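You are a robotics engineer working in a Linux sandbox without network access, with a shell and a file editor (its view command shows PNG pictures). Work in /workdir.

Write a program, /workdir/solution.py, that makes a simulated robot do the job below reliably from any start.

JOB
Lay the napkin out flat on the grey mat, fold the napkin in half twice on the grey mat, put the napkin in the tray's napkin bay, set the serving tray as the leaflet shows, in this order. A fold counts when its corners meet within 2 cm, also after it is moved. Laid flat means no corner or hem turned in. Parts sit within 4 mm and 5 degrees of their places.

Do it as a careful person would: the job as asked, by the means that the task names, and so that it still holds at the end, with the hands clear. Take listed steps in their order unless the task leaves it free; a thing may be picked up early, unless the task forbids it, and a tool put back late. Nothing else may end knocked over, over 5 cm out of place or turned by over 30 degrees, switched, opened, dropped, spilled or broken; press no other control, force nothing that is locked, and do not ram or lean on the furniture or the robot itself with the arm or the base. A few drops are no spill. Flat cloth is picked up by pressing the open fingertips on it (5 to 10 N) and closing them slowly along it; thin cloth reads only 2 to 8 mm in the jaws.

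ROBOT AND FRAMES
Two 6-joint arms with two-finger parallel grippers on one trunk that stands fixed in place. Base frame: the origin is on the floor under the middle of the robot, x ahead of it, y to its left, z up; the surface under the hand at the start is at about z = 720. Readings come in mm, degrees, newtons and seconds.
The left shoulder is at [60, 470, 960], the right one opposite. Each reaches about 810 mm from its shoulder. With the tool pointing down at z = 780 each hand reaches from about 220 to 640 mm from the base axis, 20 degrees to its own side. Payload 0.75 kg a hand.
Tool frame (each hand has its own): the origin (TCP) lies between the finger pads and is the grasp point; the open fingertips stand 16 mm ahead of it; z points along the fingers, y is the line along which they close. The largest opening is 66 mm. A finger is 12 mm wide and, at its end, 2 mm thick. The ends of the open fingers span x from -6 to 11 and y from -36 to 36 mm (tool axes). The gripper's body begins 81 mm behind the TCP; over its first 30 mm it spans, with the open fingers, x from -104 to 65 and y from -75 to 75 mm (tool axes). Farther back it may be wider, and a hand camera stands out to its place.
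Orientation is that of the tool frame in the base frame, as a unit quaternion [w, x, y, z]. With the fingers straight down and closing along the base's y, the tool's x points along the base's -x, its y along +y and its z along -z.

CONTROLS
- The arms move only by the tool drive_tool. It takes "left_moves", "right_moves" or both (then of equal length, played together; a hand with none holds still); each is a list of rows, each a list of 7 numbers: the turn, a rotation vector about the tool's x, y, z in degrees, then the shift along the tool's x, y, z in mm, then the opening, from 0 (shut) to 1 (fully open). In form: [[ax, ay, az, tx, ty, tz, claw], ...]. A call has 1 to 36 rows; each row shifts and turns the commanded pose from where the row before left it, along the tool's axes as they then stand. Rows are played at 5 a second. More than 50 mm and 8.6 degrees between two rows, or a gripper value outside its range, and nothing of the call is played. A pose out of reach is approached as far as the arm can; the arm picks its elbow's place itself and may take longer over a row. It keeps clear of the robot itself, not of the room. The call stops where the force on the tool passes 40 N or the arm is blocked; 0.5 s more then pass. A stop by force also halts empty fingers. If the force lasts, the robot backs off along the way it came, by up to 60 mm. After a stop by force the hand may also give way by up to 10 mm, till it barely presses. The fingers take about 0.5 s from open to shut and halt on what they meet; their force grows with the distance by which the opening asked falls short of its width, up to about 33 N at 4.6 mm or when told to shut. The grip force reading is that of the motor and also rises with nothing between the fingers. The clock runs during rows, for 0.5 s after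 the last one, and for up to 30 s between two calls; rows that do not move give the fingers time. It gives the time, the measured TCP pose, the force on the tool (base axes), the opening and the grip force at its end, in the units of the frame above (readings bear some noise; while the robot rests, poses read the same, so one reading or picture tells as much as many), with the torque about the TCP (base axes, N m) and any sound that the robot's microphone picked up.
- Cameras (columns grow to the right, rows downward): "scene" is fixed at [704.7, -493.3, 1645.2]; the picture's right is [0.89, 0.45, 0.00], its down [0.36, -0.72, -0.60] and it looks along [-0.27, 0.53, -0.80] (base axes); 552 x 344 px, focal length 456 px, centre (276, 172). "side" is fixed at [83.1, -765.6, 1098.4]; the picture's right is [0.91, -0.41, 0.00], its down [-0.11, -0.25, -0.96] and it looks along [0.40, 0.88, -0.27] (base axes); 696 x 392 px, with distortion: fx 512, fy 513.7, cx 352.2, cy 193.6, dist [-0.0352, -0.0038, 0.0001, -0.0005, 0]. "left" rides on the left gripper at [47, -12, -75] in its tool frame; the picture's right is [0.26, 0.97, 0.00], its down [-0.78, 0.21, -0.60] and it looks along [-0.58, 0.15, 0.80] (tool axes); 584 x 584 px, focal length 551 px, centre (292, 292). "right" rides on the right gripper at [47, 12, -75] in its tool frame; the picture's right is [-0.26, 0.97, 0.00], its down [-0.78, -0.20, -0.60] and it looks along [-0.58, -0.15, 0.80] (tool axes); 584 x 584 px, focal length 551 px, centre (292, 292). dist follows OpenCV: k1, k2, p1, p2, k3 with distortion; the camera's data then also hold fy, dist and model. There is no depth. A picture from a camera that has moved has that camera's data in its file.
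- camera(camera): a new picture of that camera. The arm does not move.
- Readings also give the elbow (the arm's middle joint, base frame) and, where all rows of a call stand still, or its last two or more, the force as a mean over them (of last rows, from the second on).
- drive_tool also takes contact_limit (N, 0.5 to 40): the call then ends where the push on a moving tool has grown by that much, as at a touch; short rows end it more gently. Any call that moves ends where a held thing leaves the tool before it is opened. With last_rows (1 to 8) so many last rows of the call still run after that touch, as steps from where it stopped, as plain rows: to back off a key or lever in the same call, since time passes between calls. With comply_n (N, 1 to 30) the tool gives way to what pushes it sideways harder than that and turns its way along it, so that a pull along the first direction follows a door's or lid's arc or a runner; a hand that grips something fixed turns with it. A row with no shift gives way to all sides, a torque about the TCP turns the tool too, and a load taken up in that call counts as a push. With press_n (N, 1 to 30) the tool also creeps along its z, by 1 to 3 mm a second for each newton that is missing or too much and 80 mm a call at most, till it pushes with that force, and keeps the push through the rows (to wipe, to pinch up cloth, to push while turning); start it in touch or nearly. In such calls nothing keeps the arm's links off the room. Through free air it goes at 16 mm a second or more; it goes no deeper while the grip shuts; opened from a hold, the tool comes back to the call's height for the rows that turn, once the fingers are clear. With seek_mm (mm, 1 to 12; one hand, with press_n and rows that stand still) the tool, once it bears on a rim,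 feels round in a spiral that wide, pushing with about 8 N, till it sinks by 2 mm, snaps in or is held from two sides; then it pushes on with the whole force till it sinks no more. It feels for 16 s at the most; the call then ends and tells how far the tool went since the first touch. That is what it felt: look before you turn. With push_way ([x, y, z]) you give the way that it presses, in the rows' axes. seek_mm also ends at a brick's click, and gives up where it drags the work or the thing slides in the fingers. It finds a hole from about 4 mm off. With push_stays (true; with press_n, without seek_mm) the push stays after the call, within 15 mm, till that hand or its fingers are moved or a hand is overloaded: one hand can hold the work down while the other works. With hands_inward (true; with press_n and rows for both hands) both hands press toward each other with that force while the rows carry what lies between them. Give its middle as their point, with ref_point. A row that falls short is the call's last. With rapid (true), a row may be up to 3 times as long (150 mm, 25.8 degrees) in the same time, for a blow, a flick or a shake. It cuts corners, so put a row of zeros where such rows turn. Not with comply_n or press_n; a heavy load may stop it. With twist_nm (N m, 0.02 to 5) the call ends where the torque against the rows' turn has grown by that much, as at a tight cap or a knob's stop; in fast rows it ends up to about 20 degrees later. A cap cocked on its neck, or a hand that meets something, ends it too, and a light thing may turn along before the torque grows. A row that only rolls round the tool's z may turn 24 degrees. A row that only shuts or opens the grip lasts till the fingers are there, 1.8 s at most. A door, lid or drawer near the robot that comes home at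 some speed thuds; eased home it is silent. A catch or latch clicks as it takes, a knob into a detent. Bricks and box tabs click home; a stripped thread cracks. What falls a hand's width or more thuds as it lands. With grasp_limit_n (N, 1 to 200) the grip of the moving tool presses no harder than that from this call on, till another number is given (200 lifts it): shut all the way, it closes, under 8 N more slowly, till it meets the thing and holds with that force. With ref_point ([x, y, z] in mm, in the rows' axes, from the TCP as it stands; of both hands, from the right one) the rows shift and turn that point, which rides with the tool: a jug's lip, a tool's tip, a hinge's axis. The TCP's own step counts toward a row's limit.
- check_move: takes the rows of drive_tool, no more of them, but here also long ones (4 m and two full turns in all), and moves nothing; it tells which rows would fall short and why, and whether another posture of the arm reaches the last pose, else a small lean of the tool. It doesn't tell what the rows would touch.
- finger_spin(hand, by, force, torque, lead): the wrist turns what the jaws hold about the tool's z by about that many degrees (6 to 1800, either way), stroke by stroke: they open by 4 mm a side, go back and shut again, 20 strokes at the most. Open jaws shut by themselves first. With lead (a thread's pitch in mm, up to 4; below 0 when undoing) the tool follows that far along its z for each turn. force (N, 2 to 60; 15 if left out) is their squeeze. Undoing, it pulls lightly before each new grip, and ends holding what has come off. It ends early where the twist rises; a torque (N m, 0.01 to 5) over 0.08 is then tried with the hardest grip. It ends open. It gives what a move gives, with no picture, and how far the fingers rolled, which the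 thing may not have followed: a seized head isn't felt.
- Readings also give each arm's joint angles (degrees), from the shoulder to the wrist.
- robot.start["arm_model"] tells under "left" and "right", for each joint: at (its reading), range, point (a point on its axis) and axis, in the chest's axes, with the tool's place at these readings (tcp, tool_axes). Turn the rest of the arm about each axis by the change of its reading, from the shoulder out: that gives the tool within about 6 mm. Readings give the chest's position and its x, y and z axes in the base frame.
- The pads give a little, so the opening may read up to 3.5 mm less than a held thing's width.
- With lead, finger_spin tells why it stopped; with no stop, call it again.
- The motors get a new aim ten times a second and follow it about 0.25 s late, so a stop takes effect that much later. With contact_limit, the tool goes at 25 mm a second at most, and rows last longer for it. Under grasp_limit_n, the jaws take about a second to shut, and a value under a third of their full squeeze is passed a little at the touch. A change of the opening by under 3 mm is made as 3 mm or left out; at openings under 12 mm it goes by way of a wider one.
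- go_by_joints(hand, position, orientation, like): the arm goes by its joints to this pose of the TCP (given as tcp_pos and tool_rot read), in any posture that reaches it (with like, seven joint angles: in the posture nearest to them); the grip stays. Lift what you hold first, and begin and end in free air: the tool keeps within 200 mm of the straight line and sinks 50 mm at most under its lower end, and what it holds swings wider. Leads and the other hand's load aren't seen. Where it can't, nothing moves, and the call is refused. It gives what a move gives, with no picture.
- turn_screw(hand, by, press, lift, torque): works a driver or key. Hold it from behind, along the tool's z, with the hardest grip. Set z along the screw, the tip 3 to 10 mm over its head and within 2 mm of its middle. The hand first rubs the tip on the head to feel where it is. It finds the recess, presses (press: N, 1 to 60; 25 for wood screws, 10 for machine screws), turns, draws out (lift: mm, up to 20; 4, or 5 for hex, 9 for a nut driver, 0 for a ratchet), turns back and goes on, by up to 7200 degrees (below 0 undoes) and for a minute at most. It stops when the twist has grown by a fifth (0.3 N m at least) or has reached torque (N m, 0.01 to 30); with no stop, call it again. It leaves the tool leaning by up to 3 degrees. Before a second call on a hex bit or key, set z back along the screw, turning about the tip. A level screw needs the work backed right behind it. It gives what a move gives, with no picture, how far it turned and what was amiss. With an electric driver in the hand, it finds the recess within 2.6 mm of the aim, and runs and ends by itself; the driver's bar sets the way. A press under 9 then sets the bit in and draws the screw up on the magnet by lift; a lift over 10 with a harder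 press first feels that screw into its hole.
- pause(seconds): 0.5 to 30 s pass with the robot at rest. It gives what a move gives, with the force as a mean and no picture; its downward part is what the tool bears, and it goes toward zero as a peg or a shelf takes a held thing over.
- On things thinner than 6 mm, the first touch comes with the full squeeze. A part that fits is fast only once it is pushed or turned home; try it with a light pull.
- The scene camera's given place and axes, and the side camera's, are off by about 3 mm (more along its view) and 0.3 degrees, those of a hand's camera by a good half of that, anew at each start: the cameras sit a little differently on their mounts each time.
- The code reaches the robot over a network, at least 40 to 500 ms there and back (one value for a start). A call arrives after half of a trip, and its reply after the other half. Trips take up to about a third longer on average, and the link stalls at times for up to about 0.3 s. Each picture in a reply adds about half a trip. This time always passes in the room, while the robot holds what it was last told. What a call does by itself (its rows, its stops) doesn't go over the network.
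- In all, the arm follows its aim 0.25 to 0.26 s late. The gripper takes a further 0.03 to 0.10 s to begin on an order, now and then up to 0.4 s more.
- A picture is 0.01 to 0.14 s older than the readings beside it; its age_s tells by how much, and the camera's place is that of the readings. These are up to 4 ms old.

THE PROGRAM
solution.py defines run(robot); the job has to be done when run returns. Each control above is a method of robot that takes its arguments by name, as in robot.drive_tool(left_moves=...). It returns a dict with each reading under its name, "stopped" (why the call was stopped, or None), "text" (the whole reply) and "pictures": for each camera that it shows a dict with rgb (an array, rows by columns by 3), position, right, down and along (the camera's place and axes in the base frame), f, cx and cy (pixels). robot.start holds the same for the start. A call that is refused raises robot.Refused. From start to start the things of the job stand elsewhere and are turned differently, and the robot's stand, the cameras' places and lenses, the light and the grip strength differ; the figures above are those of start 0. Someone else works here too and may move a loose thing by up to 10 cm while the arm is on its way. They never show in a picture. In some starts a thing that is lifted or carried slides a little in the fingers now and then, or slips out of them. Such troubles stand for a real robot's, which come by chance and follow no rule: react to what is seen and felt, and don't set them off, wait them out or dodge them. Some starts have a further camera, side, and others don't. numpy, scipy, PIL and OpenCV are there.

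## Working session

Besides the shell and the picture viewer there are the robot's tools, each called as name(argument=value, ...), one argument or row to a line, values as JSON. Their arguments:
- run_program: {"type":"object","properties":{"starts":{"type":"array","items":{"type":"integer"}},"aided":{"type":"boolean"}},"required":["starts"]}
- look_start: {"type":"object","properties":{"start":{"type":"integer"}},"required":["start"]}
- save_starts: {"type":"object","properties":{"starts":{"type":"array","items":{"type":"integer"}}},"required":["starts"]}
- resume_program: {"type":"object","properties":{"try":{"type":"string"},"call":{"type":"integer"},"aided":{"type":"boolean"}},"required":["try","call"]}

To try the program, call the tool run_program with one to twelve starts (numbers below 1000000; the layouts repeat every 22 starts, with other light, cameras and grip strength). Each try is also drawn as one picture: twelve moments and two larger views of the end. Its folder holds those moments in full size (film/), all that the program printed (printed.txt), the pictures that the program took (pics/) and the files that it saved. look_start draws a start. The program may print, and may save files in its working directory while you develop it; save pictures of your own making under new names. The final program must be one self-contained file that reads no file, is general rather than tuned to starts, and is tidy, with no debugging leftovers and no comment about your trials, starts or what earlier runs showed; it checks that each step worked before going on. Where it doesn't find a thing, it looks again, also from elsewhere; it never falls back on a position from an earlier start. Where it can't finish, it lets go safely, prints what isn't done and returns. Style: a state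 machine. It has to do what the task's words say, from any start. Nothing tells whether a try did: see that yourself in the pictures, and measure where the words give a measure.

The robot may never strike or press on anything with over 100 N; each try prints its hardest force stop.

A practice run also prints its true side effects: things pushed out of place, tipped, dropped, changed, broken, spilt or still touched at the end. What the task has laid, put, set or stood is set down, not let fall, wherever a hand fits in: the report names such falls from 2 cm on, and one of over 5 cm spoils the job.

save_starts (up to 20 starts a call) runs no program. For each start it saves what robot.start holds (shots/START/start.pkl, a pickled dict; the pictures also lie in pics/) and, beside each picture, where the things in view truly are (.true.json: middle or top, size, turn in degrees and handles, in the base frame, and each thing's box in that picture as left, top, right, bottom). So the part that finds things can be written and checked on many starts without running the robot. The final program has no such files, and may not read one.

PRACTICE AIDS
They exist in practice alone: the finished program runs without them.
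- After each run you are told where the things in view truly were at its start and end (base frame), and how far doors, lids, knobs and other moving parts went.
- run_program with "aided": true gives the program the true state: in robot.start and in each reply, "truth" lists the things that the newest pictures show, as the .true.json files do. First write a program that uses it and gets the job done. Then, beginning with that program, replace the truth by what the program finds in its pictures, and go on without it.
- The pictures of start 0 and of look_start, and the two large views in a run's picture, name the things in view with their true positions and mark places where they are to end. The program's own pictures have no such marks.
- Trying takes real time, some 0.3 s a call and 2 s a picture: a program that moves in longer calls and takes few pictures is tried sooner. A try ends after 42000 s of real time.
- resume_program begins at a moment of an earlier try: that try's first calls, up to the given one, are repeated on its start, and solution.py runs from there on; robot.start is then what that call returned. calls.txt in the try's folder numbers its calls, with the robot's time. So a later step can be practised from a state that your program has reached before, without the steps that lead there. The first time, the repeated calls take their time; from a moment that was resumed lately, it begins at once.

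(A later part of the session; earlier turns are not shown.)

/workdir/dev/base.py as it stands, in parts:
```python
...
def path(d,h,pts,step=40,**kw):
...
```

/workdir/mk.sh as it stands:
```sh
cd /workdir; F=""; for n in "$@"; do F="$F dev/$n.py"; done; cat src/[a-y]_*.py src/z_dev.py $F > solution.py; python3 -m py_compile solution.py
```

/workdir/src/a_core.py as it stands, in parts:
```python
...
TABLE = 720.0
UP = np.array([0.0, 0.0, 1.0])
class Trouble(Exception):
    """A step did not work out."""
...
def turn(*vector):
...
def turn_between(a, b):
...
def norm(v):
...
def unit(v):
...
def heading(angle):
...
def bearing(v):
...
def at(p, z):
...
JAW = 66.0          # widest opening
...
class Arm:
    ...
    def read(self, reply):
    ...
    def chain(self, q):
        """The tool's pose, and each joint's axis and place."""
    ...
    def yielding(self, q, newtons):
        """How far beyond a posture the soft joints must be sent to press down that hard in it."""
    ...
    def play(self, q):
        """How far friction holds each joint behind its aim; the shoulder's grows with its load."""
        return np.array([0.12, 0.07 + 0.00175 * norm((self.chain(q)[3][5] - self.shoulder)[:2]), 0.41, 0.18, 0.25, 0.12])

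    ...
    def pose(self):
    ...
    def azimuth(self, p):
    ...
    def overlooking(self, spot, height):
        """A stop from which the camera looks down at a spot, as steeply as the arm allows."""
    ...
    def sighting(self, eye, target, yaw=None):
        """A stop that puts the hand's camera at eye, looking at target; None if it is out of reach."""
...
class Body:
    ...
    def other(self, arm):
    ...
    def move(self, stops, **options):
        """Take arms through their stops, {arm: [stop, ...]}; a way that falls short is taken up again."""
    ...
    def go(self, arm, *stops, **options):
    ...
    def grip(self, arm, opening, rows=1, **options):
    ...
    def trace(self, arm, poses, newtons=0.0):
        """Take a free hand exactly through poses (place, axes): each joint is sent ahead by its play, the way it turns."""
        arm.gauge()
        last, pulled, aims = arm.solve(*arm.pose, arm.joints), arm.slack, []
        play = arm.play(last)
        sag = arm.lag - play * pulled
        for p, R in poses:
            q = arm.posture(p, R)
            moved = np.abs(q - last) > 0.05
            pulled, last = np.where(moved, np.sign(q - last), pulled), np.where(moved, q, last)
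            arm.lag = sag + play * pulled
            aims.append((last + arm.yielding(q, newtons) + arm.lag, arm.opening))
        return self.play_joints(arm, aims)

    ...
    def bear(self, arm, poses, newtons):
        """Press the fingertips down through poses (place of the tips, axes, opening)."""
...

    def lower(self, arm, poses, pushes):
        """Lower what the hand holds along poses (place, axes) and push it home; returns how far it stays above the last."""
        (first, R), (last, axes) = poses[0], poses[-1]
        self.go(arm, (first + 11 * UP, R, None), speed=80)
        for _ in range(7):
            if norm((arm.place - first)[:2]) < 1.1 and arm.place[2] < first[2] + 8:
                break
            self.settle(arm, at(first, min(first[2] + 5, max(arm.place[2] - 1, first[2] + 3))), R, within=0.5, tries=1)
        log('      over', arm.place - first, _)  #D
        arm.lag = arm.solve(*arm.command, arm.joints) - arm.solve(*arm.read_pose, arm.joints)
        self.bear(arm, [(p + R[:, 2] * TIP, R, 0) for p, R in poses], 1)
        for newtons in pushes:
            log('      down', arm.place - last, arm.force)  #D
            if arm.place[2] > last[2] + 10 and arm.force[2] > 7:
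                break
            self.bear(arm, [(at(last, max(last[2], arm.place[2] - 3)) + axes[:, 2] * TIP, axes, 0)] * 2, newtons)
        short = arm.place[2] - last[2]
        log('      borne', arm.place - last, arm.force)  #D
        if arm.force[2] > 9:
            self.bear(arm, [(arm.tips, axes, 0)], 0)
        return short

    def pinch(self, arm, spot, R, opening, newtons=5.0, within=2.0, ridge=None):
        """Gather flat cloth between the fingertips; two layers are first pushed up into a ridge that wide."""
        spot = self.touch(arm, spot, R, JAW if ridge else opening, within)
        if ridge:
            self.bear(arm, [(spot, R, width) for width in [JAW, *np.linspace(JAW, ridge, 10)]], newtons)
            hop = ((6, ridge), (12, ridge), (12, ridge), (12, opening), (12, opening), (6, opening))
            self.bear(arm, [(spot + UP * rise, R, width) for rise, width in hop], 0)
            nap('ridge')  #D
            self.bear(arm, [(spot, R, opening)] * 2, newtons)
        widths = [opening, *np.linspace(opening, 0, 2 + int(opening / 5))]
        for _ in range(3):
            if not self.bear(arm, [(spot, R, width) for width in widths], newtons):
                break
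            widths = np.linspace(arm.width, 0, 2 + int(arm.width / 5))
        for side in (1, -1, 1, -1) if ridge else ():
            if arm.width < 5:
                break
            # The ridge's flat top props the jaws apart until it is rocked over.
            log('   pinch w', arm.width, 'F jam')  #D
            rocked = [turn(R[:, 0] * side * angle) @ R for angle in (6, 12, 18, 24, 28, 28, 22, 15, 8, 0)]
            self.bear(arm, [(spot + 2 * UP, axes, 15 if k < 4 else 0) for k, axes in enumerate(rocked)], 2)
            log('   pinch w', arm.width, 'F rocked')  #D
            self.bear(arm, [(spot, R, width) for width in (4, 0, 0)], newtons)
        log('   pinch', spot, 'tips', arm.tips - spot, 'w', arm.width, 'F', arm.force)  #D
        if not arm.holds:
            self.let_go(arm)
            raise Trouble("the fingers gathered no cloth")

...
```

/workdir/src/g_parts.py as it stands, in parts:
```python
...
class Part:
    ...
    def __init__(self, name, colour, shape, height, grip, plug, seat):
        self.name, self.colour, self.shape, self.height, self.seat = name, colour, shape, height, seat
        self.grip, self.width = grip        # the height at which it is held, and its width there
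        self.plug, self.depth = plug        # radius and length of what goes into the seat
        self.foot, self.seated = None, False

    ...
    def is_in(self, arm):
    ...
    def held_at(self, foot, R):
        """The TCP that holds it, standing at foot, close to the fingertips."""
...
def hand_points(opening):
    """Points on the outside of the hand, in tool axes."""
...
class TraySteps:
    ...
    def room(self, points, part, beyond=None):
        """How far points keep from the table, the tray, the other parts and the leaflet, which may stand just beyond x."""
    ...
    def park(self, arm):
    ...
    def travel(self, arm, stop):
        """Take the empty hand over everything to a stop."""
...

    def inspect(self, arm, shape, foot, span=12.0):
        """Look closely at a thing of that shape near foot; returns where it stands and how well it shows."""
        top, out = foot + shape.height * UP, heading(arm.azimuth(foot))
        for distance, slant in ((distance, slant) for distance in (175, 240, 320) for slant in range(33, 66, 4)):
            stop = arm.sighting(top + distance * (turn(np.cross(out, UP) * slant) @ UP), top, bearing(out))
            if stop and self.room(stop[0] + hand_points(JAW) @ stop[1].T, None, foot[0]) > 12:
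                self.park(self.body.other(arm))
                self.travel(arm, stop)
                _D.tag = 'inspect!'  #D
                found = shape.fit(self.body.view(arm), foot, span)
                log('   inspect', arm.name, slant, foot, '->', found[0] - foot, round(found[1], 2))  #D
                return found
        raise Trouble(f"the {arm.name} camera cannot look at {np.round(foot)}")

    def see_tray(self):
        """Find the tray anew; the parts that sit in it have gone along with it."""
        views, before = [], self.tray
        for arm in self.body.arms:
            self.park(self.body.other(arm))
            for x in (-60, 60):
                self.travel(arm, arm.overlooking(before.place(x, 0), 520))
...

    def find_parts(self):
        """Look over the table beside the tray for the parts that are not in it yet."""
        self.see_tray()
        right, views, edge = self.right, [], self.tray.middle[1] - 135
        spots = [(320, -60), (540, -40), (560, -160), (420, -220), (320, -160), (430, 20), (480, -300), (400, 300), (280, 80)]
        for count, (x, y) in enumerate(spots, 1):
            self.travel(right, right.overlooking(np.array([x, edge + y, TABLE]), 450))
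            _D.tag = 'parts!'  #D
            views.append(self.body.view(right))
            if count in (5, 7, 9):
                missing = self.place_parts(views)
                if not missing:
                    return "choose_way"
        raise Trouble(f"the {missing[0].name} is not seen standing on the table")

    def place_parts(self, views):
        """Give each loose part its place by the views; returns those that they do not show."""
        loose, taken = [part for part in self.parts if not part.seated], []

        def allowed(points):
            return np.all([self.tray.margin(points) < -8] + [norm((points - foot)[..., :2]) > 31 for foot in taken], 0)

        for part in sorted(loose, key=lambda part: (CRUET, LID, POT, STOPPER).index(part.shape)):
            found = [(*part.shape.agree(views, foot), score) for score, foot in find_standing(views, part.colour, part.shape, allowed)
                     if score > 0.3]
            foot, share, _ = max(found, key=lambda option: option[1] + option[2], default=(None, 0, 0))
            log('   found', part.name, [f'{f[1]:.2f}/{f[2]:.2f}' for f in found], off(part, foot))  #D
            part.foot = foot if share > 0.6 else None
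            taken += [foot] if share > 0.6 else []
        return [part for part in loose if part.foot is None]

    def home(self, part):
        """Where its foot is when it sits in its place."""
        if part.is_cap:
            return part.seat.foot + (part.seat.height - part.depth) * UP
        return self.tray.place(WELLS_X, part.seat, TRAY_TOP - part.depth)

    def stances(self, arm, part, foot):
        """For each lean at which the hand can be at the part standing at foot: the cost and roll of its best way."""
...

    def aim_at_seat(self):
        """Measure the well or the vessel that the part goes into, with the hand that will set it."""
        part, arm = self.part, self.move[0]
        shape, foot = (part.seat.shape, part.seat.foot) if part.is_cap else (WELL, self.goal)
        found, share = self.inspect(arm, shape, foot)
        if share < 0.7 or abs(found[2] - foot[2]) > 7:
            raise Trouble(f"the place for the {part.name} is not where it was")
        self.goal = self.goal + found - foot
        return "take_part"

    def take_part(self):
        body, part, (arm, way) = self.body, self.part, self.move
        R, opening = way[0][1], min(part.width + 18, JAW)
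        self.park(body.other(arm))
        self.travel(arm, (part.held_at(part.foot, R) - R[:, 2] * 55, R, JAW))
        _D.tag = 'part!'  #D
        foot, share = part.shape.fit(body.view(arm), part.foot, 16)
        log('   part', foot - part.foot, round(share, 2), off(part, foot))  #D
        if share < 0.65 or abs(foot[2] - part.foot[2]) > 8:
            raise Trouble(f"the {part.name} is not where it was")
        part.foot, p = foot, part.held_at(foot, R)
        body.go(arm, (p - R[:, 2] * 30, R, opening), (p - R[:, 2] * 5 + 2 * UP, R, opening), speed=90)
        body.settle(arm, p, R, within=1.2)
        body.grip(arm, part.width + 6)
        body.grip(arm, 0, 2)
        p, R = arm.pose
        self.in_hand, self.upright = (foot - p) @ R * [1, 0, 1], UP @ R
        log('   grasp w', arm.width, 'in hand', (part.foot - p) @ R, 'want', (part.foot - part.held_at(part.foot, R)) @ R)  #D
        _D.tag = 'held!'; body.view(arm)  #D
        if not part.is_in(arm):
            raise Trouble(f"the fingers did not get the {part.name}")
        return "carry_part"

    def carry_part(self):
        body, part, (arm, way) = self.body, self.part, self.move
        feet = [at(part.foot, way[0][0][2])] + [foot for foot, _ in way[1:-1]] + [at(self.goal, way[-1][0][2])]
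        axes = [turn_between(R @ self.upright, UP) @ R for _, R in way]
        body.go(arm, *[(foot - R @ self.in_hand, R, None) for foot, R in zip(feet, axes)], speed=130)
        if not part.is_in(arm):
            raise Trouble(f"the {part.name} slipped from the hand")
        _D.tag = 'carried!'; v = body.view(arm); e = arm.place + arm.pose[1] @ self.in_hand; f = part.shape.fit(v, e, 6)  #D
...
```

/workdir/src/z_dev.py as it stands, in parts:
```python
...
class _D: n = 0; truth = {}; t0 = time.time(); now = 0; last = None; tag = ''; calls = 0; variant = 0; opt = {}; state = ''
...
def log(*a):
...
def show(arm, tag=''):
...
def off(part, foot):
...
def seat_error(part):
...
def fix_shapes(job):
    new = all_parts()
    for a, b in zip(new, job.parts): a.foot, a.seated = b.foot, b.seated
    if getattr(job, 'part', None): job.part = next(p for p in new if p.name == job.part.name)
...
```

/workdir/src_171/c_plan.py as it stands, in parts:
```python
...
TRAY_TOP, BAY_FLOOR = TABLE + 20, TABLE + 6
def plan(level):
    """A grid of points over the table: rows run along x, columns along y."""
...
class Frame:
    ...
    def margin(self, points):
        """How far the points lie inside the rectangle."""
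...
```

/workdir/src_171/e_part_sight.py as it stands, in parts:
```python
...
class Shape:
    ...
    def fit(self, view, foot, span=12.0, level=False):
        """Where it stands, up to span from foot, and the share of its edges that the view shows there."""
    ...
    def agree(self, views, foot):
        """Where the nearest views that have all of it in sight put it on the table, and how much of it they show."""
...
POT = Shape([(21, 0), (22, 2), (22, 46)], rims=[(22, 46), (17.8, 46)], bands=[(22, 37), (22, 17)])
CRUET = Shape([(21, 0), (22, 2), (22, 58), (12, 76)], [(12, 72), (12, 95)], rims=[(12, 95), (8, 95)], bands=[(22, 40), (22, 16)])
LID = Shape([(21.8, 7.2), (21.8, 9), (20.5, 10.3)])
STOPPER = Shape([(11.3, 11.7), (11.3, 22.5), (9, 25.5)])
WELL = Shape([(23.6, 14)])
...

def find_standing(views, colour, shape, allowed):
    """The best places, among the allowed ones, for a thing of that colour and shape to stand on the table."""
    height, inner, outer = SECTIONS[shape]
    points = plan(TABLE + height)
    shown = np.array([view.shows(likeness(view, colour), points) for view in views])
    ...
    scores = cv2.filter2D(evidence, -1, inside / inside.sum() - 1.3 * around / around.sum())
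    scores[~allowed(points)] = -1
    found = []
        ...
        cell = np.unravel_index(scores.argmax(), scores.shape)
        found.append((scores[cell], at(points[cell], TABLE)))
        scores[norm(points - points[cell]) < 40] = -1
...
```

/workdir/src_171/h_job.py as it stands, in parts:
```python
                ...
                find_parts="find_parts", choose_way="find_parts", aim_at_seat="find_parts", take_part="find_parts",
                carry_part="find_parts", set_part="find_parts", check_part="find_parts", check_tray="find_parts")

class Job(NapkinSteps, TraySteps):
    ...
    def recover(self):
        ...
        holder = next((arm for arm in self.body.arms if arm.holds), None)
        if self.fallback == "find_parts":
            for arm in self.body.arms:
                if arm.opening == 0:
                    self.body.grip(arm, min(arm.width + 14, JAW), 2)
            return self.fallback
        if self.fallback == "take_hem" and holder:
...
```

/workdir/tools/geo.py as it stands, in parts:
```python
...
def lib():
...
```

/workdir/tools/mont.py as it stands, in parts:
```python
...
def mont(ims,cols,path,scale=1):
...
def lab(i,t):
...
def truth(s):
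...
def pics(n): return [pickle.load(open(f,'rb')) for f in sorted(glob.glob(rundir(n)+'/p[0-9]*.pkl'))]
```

View /workdir/view/m.png

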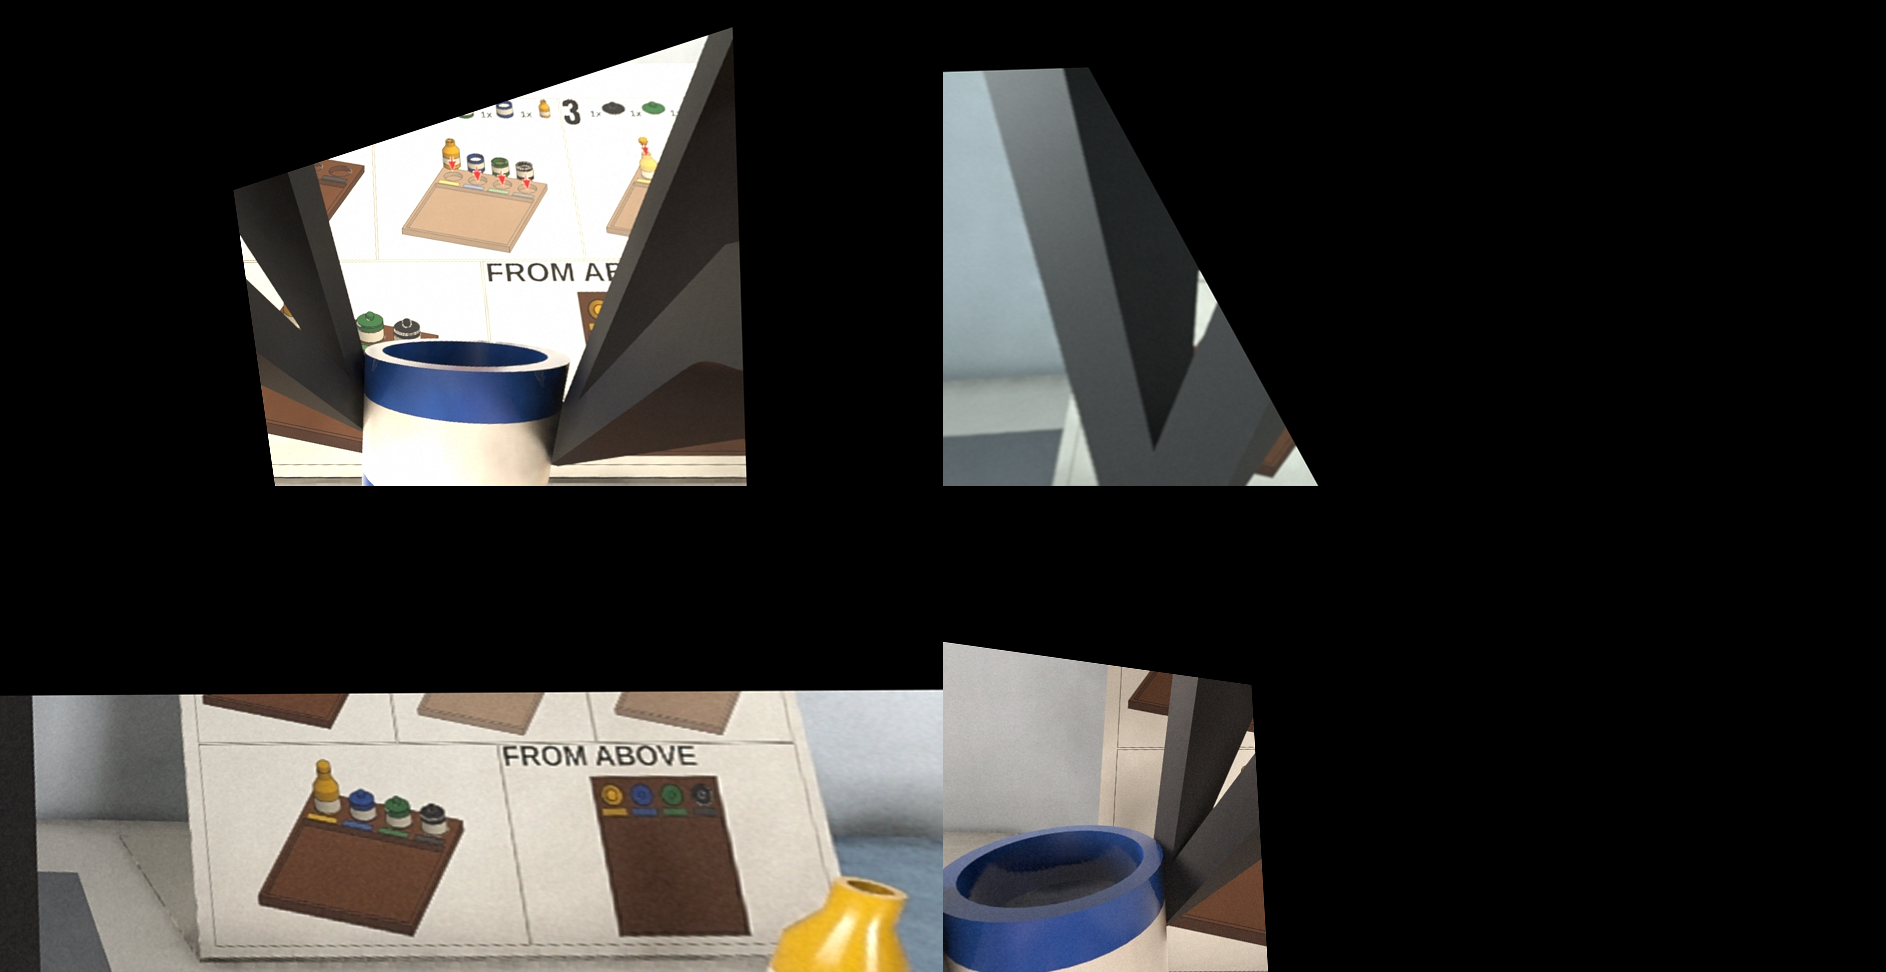

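```bash
cd /workdir; python3 - <<'E'
f='src/a_core.py'; s=open(f).read()
s=s.replace("""np.array([0.12, 0.07 + 0.00175 * norm((self.chain(q)[3][5] - self.shoulder)[:2]), 0.41, 0.18, 0.25, 0.12])""",
"""np.array([0.1, 0.07 + 0.0017 * norm((self.chain(q)[3][5] - self.shoulder)[:2]), 0.26, 0.1, 0.15, 0.1])""")
s=s.replace("moved = np.abs(q - last) > 0.05","moved = np.abs(q - last) > 0.12")
s=s.replace("""            pulled, last = np.where(moved, np.sign(q - last), pulled), np.where(moved, q, last)
            arm.lag = sag + play * pulled
            aims.append((last + arm.yielding(q, newtons) + arm.lag, arm.opening))""","""            pulled, last = np.where(moved, np.sign(q - last), pulled), np.where(moved, q, last)
            arm.lag = sag + play * pulled
            aims.append((q + arm.yielding(q, newtons) + arm.lag, arm.opening))""")
a=s.index('    def lower(self'); b=s.index('    def pinch(')
s=s[:a]+'''    def lower(self, arm, poses):
        """Lower what the hand holds exactly along poses (place, axes), pressing lightly on what it meets."""
        first, R = poses[0]
        self.go(arm, (first + 17 * UP, R, None), speed=80)
        self.trace(arm, [(first + rise * UP, R) for rise in (13, 10)])
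        log('      over', arm.place - first - 10 * UP)  #D
        self.trace(arm, [(first + rise * UP, R) for rise in (6, 3)] + poses, 1.5)
        log('      down', arm.place - poses[-1][0], arm.force)  #D

    def push(self, arm, pushes):
        """Push straight down with growing force, and ease off."""
        tips, R = arm.tips, arm.pose[1]
        for newtons in pushes:
            self.bear(arm, [(at(tips, arm.tips[2] - 1), R, arm.opening)] * 2, newtons)
            log('      push', newtons, arm.tips - tips, arm.force)  #D
        self.bear(arm, [(at(tips, arm.tips[2]), R, arm.opening)], 0)

'''+s[b:]
open(f,'w').write(s)

f='src/g_parts.py'; s=open(f).read()
a=s.index('    def find_parts(self'); b=s.index('    def home(self')
s=s[:a]+'''    def find_parts(self):
        """Look over the table beside the tray for the parts that are not in it yet."""
        views, right = self.see_tray(), self.right
        for part in self.parts:
            if part.tried and not part.seated and (not part.is_cap or part.seat.seated):
                self.verify(part)
        edge, views = self.tray.middle[1] - 135, views[:0]
        spots = [(320, -60), (540, -40), (560, -160), (420, -220), (320, -160), (430, 20), (480, -300), (400, 300), (280, 80), (540, 150)]
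        self.park(self.left)
        for count, (x, y) in enumerate(spots, 1):
            self.travel(right, right.overlooking(np.array([x, edge + y, TABLE]), 450))
            _D.tag = 'parts!'  #D
            views.append(self.body.view(right))
            if count in (5, 7, 10):
                missing = self.place_parts(views, (TABLE, TRAY_TOP, BAY_FLOOR + 6) if count == 10 else (TABLE,))
                if not missing:
                    return "choose_way"
        raise Trouble(f"the {missing[0].name} is not seen standing anywhere")

    def place_parts(self, views, levels):
        """Give each loose part its place by the views; returns those that they do not show."""
        loose = [part for part in self.parts if not part.seated]
        taken = [part.foot for part in self.parts if part.seated]

        def allowed(points, level):
            on = self.tray.margin(points) < -8 if level == TABLE else self.tray.margin(points) > 0
            return np.all([on] + [norm((points - foot)[..., :2]) > 31 for foot in taken], 0)

        for part in sorted(loose, key=lambda part: (CRUET, LID, POT, STOPPER).index(part.shape)):
            found = [(*part.shape.agree(views, foot), score) for level in levels
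                     for score, foot in find_standing(views, part.colour, part.shape, level, allowed) if score > 0.3]
            foot, share, _ = max(found, key=lambda option: option[1] + option[2], default=(None, 0, 0))
            log('   found', part.name, [f'{f[1]:.2f}/{f[2]:.2f}' for f in found], off(part, foot))  #D
            part.foot = foot if share > 0.6 else None
            taken += [foot] if share > 0.6 else []
        return [part for part in loose if part.foot is None]

'''+s[b:]
s=s.replace("        edge, views = self.tray.middle[1] - 135, views[:0]\n","        right, views, edge = self.right, [], self.tray.middle[1] - 135\n").replace("        views, right = self.see_tray(), self.right\n","        self.see_tray()\n")
s=s.replace("self.foot, self.seated = None, False","self.foot, self.tried, self.seated = None, False, False")
a=s.index('    def aim_at_seat(self')
s=s[:a]+'''    def aim_at_seat(self):
        """Measure the well or the vessel that the part goes into, with the hand that will set it."""
        part, arm = self.part, self.move[0]
        shape, foot = (part.seat.shape, part.seat.foot) if part.is_cap else (WELL, self.goal)
        found, share = shape.fit(self.look_closely(arm, foot + shape.height * UP), foot, 16)
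        log('   seat', arm.name, found - foot, round(share, 2))  #D
        if share < 0.7 or abs(found[2] - foot[2]) > 7:
            if part.is_cap:
                part.seat.seated = False
            raise Trouble(f"the place for the {part.name} is not where it was")
        self.goal = self.goal + found - foot
        return "take_part"

    def take_part(self):
        body, part, (arm, way) = self.body, self.part, self.move
        R, opening = way[0][1], min(part.width + 18, JAW)
        self.park(body.other(arm))
        self.travel(arm, (part.held_at(part.foot, R) - R[:, 2] * 55, R, JAW))
        _D.tag = 'part!'  #D
        foot, share = part.shape.fit(body.view(arm), part.foot, 16)
        log('   part', foot - part.foot, round(share, 2), off(part, foot))  #D
        if share < 0.65 or abs(foot[2] - part.foot[2]) > 8:
            raise Trouble(f"the {part.name} is not where it was")
        part.foot, p = foot, part.held_at(foot, R)
        body.go(arm, (p - R[:, 2] * 32, R, opening), speed=90)
        for backs in ((26, 20, 14), (9, 4, 0)):
            body.trace(arm, [(p - R[:, 2] * back, R) for back in backs])
        body.grip(arm, part.width + 6)
        body.grip(arm, 0, 2)
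        p, R = arm.pose
        self.in_hand, self.upright = (foot - p) @ R * [1, 0, 1], UP @ R
        log('   grasp w', arm.width, 'in hand', (part.foot - p) @ R, 'want', (part.foot - part.held_at(part.foot, R)) @ R)  #D
        _D.tag = 'held!'; body.view(arm)  #D
        if not part.is_in(arm):
            self.release()
            raise Trouble(f"the fingers did not get the {part.name}")
        return "carry_part"

    def carry_part(self):
        """Carry the part to above its goal, and see there how it sits in the fingers."""
        body, part, (arm, way) = self.body, self.part, self.move
        feet = [at(arm.place + arm.pose[1] @ self.in_hand, way[0][0][2])] + [foot for foot, _ in way[1:-1]] + [at(self.goal, way[-1][0][2])]
        axes = [turn_between(R @ self.upright, UP) @ R for _, R in way]
        body.go(arm, *[(foot - R @ self.in_hand, R, None) for foot, R in zip(feet, axes)], speed=130)
        if not part.is_in(arm):
            raise Trouble(f"the {part.name} slipped from the hand")
        p, R = arm.pose
        _D.tag = 'carried!'  #D
        foot, share = part.shape.fit(body.view(arm), p + R @ self.in_hand, 8)
        log('   carried fit', (foot - p) @ R - self.in_hand, round(share, 2), 'true', off(part, foot), _D.truth.get(part.name, {}).get('tilt'), 'w', arm.width)  #D
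        if share > 0.62:
            self.in_hand = (foot - p) @ R
        return "seat_part" if norm((self.goal - self.home(part))[:2]) < 25 else "stand_part"

    def entering(self, R, tilt, aside):
        """Poses that dip the lowest edge of the tilted part into its seat, slide it to the wall and right it there."""
        part, poses = self.part, []
        low = -unit(np.cross(R[:, 1], UP))
        dip, slide = part.plug * np.sin(np.radians(tilt)), tilt * part.plug / 55
        keys = np.array([(tilt, -slide, 0), (tilt, -slide, 1.5 * dip), (tilt, 0.9 * slide, 2 * dip),
                         (0, 0.7 * slide, 2.6 * dip), (0, 0.4 * slide, part.depth if tilt else 6)])
        for angle, shift, sunk in np.concatenate([np.linspace(a, b, 5)[1:] for a, b in zip(keys, keys[1:])][-4 if tilt else -1:]):
            tilted = turn(R[:, 1] * -angle)
            edge = self.goal + aside + (part.depth - sunk) * UP + low * (part.plug + shift)
            poses.append((edge - tilted @ (low * part.plug + R @ self.in_hand), tilted @ R))
        return poses

    def release(self):
        body, arm = self.body, self.move[0]
        body.grip(arm, min(self.part.width + 9, JAW), 2)
        body.go(arm, (arm.place - arm.pose[1][:, 2] * 55, arm.pose[1], None), speed=100)

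    def seat_part(self):
        """Lower the part into its seat, push it home and let go."""
        body, part, (arm, way) = self.body, self.part, self.move
        R, step = turn_between(way[-1][1] @ self.upright, UP) @ way[-1][1], 2.5 if part.is_cap else 4.0
        part.tried = True
        for aside in ((0, 0), (0, 0), (1, 0), (-1, 0), (0, 1), (0, -1)):
            body.lower(arm, self.entering(R, 0 if part.is_cap else 10, step * np.array([*aside, 0])))
            body.push(arm, (4,))
            above = (arm.place + arm.pose[1] @ self.in_hand - self.goal)[2]
            log('      above', round(above, 1))  #D
            if not part.is_in(arm):
                raise Trouble(f"the {part.name} slipped from the hand")
            if above < (part.depth - 2.5 if part.is_cap else 6):
                body.push(arm, (10, 17, 25) if part.is_cap else (8,))
                self.release()
                return "check_part"
            body.go(arm, (arm.place + 20 * UP, arm.pose[1], None), speed=80)
        raise Trouble(f"the {part.name} does not go into its place")

    def stand_part(self):
        """Stand the part on the table."""
        body, part, (arm, way) = self.body, self.part, self.move
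        R = turn_between(way[-1][1] @ self.upright, UP) @ way[-1][1]
        body.lower(arm, [(self.goal + rise * UP - R @ self.in_hand, R) for rise in (2, 0, -2)])
        body.push(arm, (3, 5))
        part.foot = at(arm.place + arm.pose[1] @ self.in_hand, self.goal[2])
        self.release()
        return "choose_way"

    def put_back(self):
        """Take the part that would not go in back to where it stood."""
        arm, way = self.move
        self.goal, self.move = self.part.foot, (arm, way[::-1])
        self.carry_part()
        self.stand_part()
        return "find_parts"

    def verify(self, part):
        """Look whether the part is in its place; returns how far it stands proud of it, or None if it is not there."""
        home = self.home(part)
        view = self.look_closely(min(self.body.arms, key=lambda arm: norm(home - arm.shoulder)), home + part.height * UP)
        foot, share = part.shape.fit(view, home, 14)
        proud = foot[2] - home[2]
        if part.is_cap:
            # Cap and vessel share one axis, which tells their gap better than their distances from the camera do.
            base, ray = part.seat.shape.fit(view, part.seat.foot, 14)[0], unit(foot - view.eye)
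            gap = foot - base - (part.seat.height - part.depth) * UP
            proud = gap[2] - ray[2] * (gap[:2] @ ray[:2]) / (ray[:2] @ ray[:2])
        log('   verify', part.name, foot - home, 'proud', round(proud, 1), round(share, 2), seat_error(part))  #D
        there = share > 0.65 and norm((foot - home)[:2]) < 16
        part.seated = there and abs(proud) < (3 if part.is_cap else 7)
        part.foot = at(foot, home[2]) if there else None
        return proud if there else None

    def check_part(self):
        if self.verify(self.part) is None:
            raise Trouble(f"the {self.part.name} does not stand upright in its place")
        if not self.part.seated:
            raise Trouble(f"the {self.part.name} is not down in its place")
        return "choose_way"

    def check_tray(self):
        return None
'''
a=s.index('    def inspect(self'); b=s.index('    def see_tray(')
s=s[:a]+'''    def look_closely(self, arm, spot):
        out = heading(arm.azimuth(spot))
        for distance, slant in ((distance, slant) for distance in (175, 240, 320) for slant in range(33, 66, 4)):
            stop = arm.sighting(spot + distance * (turn(np.cross(out, UP) * slant) @ UP), spot, bearing(out))
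            if stop and self.room(stop[0] + hand_points(JAW) @ stop[1].T, None, spot[0]) > 12:
                self.park(self.body.other(arm))
                self.travel(arm, stop)
                _D.tag = 'inspect!'  #D
                return self.body.view(arm)
        raise Trouble(f"the {arm.name} camera cannot look at {np.round(spot)}")

'''+s[b:]
open(f,'w').write(s)

f='src/e_part_sight.py'; s=open(f).read()
s=s.replace("def find_standing(views, colour, shape, allowed):","def find_standing(views, colour, shape, level, allowed):").replace("to stand on the table.","to stand on that level.")
s=s.replace("points = plan(TABLE + height)","points = plan(level + height)").replace("scores[~allowed(points)]","scores[~allowed(points, level)]").replace("at(points[cell], TABLE)","at(points[cell], level)")
open(f,'w').write(s)

f='src/h_job.py'; s=open(f).read()
s=s.replace('''carry_part="find_parts", set_part="find_parts", check_part''','''carry_part="put_back", seat_part="put_back", stand_part="find_parts", put_back="find_parts",
                check_part''')
s=s.replace('''        if self.fallback == "find_parts":
''','''        if self.fallback == "put_back" and self.part.is_in(self.move[0]):
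            return self.fallback
        if self.fallback in ("find_parts", "put_back"):
''').replace('''                    self.body.grip(arm, min(arm.width + 14, JAW), 2)
            return self.fallback''','''                    self.body.grip(arm, min(arm.width + 14, JAW), 2)
            return "find_parts"''')
open(f,'w').write(s)
f='src/z_dev.py'; s=open(f).read()
s=s.replace("a.foot, a.seated = b.foot, b.seated","a.foot, a.seated, a.tried = b.foot, b.seated, getattr(b, 'tried', False)")
open(f,'w').write(s)
E
cp dev/toss.py dev/x.py; sh mk.sh main x; grep -n "inspect(\|\.shift(" src/*.py; python3 tools/q.py - "[(165,6,'choose_way',4,{})]" "{'troubles':2}"
```

```text
165_start6 280
```

resume_program(
  try="165_start6",
  call=280,
  aided=true,
)

```text
start 6: the program ran to its end; ended at 780 s after 195 calls; force stops 0; side effects: none; picture: runs/175_start6/film.png
truly, at the start (base frame, mm): napkin middle [356.0, -28.0, 747.0], its own corners [[263.0, 68.0, 727.0], [301.0, -100.0, 727.0], [350.0, -38.0, 797.0], [444.0, 70.0, 727.0]], 21% lying open; grey mat top [518.0, 370.0, 720.0], turned -90.0 degrees; tray's napkin bay top [345.0, -21.0, 726.0], turned -89.0 degrees; serving tray middle [385.0, -20.0, 730.0], turned -89.0 degrees; oil cruet middle [603.0, -199.0, 767.0], turned 83.0 degrees; yellow stopper middle [549.0, -279.0, 733.0], turned 86.0 degrees; salt pot middle [442.0, -247.0, 743.0], turned -38.0 degrees; blue lid middle [480.0, -364.0, 732.0], turned -91.0 degrees; oregano pot middle [357.0, -249.0, 743.0], turned -5.0 degrees; green lid middle [341.0, -349.0, 732.0], turned -11.0 degrees; pepper pot middle [275.0, -221.0, 743.0], turned 3.0 degrees; black lid middle [250.0, -316.0, 732.0], turned 95.0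 degrees; caper jar middle [443.0, -525.0, 753.0], turned -90.0 degrees; olive oil tin middle [312.0, -525.0, 740.0], turned 0.0 degrees; sea salt box middle [533.0, -520.0, 740.0], turned -86.0 degrees; shipping label middle [593.0, -645.0, 795.0], turned -90.0 degrees
truly, at the end (base frame, mm): napkin middle [497.0, 344.0, 721.0], its own corners [[720.0, 482.0, 721.0], [626.0, 123.0, 721.0], [271.0, 208.0, 721.0], [365.0, 562.0, 721.0]], 98% lying open; grey mat top [518.0, 370.0, 720.0], turned -90.0 degrees; tray's napkin bay top [343.0, -24.0, 726.0], turned -88.0 degrees; serving tray middle [383.0, -22.0, 730.0], turned -88.0 degrees; oil cruet middle [505.0, 79.0, 773.0], turned 107.0 degrees; yellow stopper middle [505.0, 80.0, 822.0], turned 113.0 degrees; salt pot middle [506.0, 14.0, 749.0], turned -20.0 degrees; blue lid middle [506.0, 14.0, 777.0], turned -58.0 degrees; oregano pot middle [510.0, -51.0, 749.0], turned -1.0 degrees; green lid middle [509.0, -51.0, 777.0], turned 8.0 degrees; pepper pot middle [513.0, -114.0, 749.0], turned 12.0 degrees; black lid middle [513.0, -114.0, 777.0], turned 118.0 degrees; tray leaflet middle [779.0, -101.0, 853.0], turned -89.0 degrees
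truly, parts that move: brown carton left wall turns from 90 (shut) to 0 (open) degrees: 2 at the start, 2 to 2 on the way, 2 at the end
check_part: the yellow stopper is not down in its place
choose_way: no hand can bring the yellow stopper to its place
choose_way: no hand can bring the yellow stopper to its place
```

```bash
cd /workdir; grep -v -E "found|== [a-df-z]" runs/175_start6/log.txt | sed 's/  */ /g' | cut -c1-200
```

```text
[280] options {'troubles': 2, 'start': 6, 'state': '/workdir/runs/165_start6/s0280_choose_way.pkl'}
[280] move oil cruet right lean 40 rolls (0, 0) cost 10 rise 86 to [521.3 78.8 726. ]
[282] seat right [-0.5 2.7 -1. ] 1.0
[284] part [ 0.7 -0.1 1.1] 0.98 [12.1 -0.2 1.6]
[289] grasp w 43.1 in hand [34.5 -0. 48.5] want [32.4 0.1 48.1]
[292] carried fit [-1. 0.1 0.9] 0.97 true [13.5 1.6 0.2] 0 w 43.1
[294] over [ 0.8 -1.5 -5.5]
[295] down [-1.2 0.7 1.9] [-11.8 -14.9 5.5]
[296] push 4 [-0. -0. -0.1] [ -9.3 -12.7 7.7]
[297] above 2.0
[298] push 8 [0.2 0.1 0. ] [-4.1 -5.5 10.2]
[304] verify oil cruet [-4.1 -0.6 1.2] proud 1.2 0.94 ('TRUE', array([ 0.4, 1.1, -14.5]), 'tilt', 0, [383.0, -23.0])
[304] move blue lid right lean 20 rolls (0, 0) cost 12 rise 86 to [519.8 16.9 766.7]
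[307] seat right [-2. -2. 0.] 0.9
[309] part [2.3 0.9 0.3] 1.0 [12.3 0.4 0.8]
[314] grasp w 12.3 in hand [11.7 -0. 31.9] want [ 8.2 0.1 31.5]
[317] carried fit [ 0.1 -0.2 -0.7] 0.72 true [11.9 0.2 1. ] 1 w 12.3
[319] over [ 0.7 -0. 2. ]
[320] down [-1.4 -0.8 -2.1] [2.7 1.6 3. ]
[321] push 4 [ 0.5 0.5 -0.3] [ 5.8 7.2 10.8]
[322] above -0.9
[323] push 10 [ 1. 0.7 -0.3] [ 1.7 1.8 14.7]
[324] push 17 [ 1.2 0.8 -0.8] [-5.5 -6.9 18.9]
[325] push 25 [ 1.2 0.5 -0.8] [-2.1 -3.2 26.9]
[331] verify blue lid [-1.6 -4.1 0.4] proud 0.3 1.0 ('TRUE', array([ 0. , 0. , -7.5]), 'tilt', 0, [383.0, -23.0])
[331] move green lid right lean 15 rolls (0, 0) cost 9 rise 86 to [523.3 -49.8 766.4]
[334] seat right [-1.5 -1.5 0. ] 0.95
[336] part [ 2.4 1. -0.4] 0.96 [12.4 2. 0.1]
[341] grasp w 12.3 in hand [ 8. 0.4 31.7] want [ 6. -0. 32.2]
[344] carried fit [ 0.2 0.2 -1.5] 0.68 true [11.2 0.4 2.1] 1 w 12.3
[346] over [1.5 0.6 2.1]
[347] down [-1.1 -0.2 -1.5] [1.1 1.5 3.3]
[348] push 4 [ 0.1 0.4 -0.1] [-3.9 -4.7 8.8]
[349] above -0.2
[350] push 10 [ 0.1 -0.1 -0.1] [-3.1 -4.5 15.9]
[351] push 17 [ 0.3 -0.1 -0.1] [-3.1 -4.9 20.4]
[352] push 25 [ 0.5 -0.1 -0.1] [-6.7 -6.9 27.1]
[357] verify green lid [-2.5 -1. 1.2] proud -0.2 1.0 ('TRUE', array([-1. , -1. , -7.5]), 'tilt', 0, [383.0, -23.0])
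[357] move black lid right lean 0 rolls (-20, 0) cost 14 rise 86 to [ 526. -111.5 765.9]
[359] seat right [-2. -2. 0.] 0.99
[361] part [1.7 1.4 0.8] 0.99 [10.8 2.3 1.3]
[366] grasp w 12.3 in hand [-3. 1.1 31.5] want [-0.2 0. 33. ]
[369] carried fit [0.5 0.2 2. ] 0.69 true [11. -0.1 3.5] 1 w 12.2
[371] over [-0.3 0. 0.3]
[372] down [-0.4 -0.9 1.3] [-5.4 -4.2 7.4]
[373] push 4 [0.5 0.4 0. ] [-6.6 -5.3 8.5]
[374] above 2.7
[375] push 10 [ 0.1 -0.1 0.1] [ 1.6 1.7 15.7]
[376] push 17 [ 0.2 -0.2 0. ] [ 3.1 3.1 22.1]
[377] push 25 [ 0.1 -0.3 -0.1] [-7. -5.7 26. ]
[382] verify black lid [-2. -2.8 2.7] proud -0.3 1.0 ('TRUE', array([ 0. , 0. , -7.5]), 'tilt', 0, [383.0, -23.0])
[382] move yellow stopper right lean 35 rolls (0, 0) cost 24 rise 135 to [517.2 78.1 809.5]
[384] seat right [0.5 2.7 1. ] 0.93
[386] part [1.9 1.3 0.5] 1.0 [12.4 0.3 0.5]
[391] grasp w 21.3 in hand [14.9 -2.2 28.7] want [12.9 0.1 28.4]
[394] carried fit [-0.7 0.4 -1.3] 1.0 true [ 8.2 -2.3 2. ] 1 w 21.3
[396] over [ 1. 1.7 15. ]
[397] down [0.3 0.8 1.3] [4.5 3.8 8. ]
[398] push 4 [ 0.6 0.5 -1.7] [4.1 4.7 9.8]
[399] above 5.0
[400] push 10 [ 0.9 0.5 -1.6] [ 1. -0.3 14.7]
[401] push 17 [ 1.3 1. -2.9] [-4.3 -5.8 19.7]
[402] push 25 [ 1. 1.3 -3.6] [-6.9 -7.7 26.1]
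[408] verify yellow stopper [-0.1 0.7 2.3] proud -10.3 0.94 ('TRUE', array([ 0. , 1. , -11.5]), 'tilt', 0, [383.0, -22.0])
[408] !! check_part the yellow stopper is not down in its place
[417] tray [-2. -2. 0.] 0.5
[420] verify yellow stopper [3.1 1.4 1.1] proud -10.1 0.94 ('TRUE', array([ 0. , 1. , -11.5]), 'tilt', 0, [383.0, -22.0])
[441] move yellow stopper left lean 10 rolls (40, 0) cost 22 rise 135 to [514.3 77.2 809.5]
[441] move yellow stopper left lean 15 rolls (0, 0) cost 14 rise 135 to [514.3 77.2 809.5]
[441] move yellow stopper left lean 15 rolls (0, 0) cost 14 rise 135 to [514.3 77.2 809.5]
[441] move yellow stopper left lean 15 rolls (0, 0) cost 14 rise 135 to [514.3 77.2 809.5]
[441] move yellow stopper left lean 10 rolls (40, 0) cost 22 rise 135 to [514.3 77.2 809.5]
[441] move yellow stopper left lean 15 rolls (0, 0) cost 14 rise 135 to [514.3 77.2 809.5]
[441] move yellow stopper left lean 15 rolls (0, 0) cost 14 rise 135 to [514.3 77.2 809.5]
[441] move yellow stopper left lean 10 rolls (40, 0) cost 22 rise 135 to [514.3 77.2 809.5]
[441] move yellow stopper left lean 15 rolls (0, 0) cost 14 rise 135 to [514.3 77.2 809.5]
[441] move yellow stopper left lean 15 rolls (0, 0) cost 14 rise 135 to [514.3 77.2 809.5]
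[441] move yellow stopper left lean 15 rolls (0, 0) cost 14 rise 135 to [514.3 77.2 809.5]
[441] move yellow stopper left lean 15 rolls (0, 0) cost 14 rise 135 to [514.3 77.2 809.5]
[441] move yellow stopper left lean 15 rolls (0, 0) cost 14 rise 135 to [514.3 77.2 809.5]
[441] move yellow stopper left lean 15 rolls (0, 0) cost 14 rise 135 to [514.3 77.2 809.5]
[441] move yellow stopper left lean 15 rolls (0, 0) cost 14 rise 135 to [514.3 77.2 809.5]
[441] move yellow stopper left lean 15 rolls (0, 0) cost 14 rise 135 to [514.3 77.2 809.5]
[441] move yellow stopper left lean 15 rolls (0, 0) cost 14 rise 135 to [514.3 77.2 809.5]
[441] move yellow stopper left lean 15 rolls (0, 0) cost 14 rise 135 to [514.3 77.2 809.5]
[441] move yellow stopper left lean 15 rolls (0, 0) cost 14 rise 135 to [514.3 77.2 809.5]
[441] move yellow stopper left lean 5 rolls (20, 0) cost 20 rise 135 to [514.3 77.2 809.5]
[441] !! choose_way no hand can bring the yellow stopper to its place
[451] tray [0. 0. 0.] 0.0
[454] verify yellow stopper [2.8 1.8 2. ] proud -10.5 0.96 ('TRUE', array([ 0. , 1. , -11.5]), 'tilt', 0, [383.0, -22.0])
[475] move yellow stopper left lean 10 rolls (40, 0) cost 22 rise 135 to [514.3 77.2 809.5]
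[475] move yellow stopper left lean 15 rolls (0, 0) cost 14 rise 135 to [514.3 77.2 809.5]
[475] move yellow stopper left lean 15 rolls (0, 0) cost 14 rise 135 to [514.3 77.2 809.5]
[475] move yellow stopper left lean 15 rolls (0, 0) cost 14 rise 135 to [514.3 77.2 809.5]
[475] move yellow stopper left lean 10 rolls (40, 0) cost 22 rise 135 to [514.3 77.2 809.5]
[475] move yellow stopper left lean 15 rolls (0, 0) cost 14 rise 135 to [514.3 77.2 809.5]
[475] move yellow stopper left lean 15 rolls (0, 0) cost 14 rise 135 to [514.3 77.2 809.5]
[475] move yellow stopper left lean 10 rolls (40, 0) cost 22 rise 135 to [514.3 77.2 809.5]
[475] move yellow stopper left lean 15 rolls (0, 0) cost 14 rise 135 to [514.3 77.2 809.5]
[475] move yellow stopper left lean 15 rolls (0, 0) cost 14 rise 135 to [514.3 77.2 809.5]
[475] move yellow stopper left lean 15 rolls (0, 0) cost 14 rise 135 to [514.3 77.2 809.5]
[475] move yellow stopper left lean 15 rolls (0, 0) cost 14 rise 135 to [514.3 77.2 809.5]
[475] move yellow stopper left lean 15 rolls (0, 0) cost 14 rise 135 to [514.3 77.2 809.5]
[475] move yellow stopper left lean 15 rolls (0, 0) cost 14 rise 135 to [514.3 77.2 809.5]
[475] move yellow stopper left lean 15 rolls (0, 0) cost 14 rise 135 to [514.3 77.2 809.5]
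[475] move yellow stopper left lean 15 rolls (0, 0) cost 14 rise 135 to [514.3 77.2 809.5]
[475] move yellow stopper left lean 15 rolls (0, 0) cost 14 rise 135 to [514.3 77.2 809.5]
[475] move yellow stopper left lean 15 rolls (0, 0) cost 14 rise 135 to [514.3 77.2 809.5]
[475] move yellow stopper left lean 15 rolls (0, 0) cost 14 rise 135 to [514.3 77.2 809.5]
[475] move yellow stopper left lean 5 rolls (20, 0) cost 20 rise 135 to [514.3 77.2 809.5]
[475] !! choose_way no hand can bring the yellow stopper to its place
[475] == end t=779.4 real=433
```

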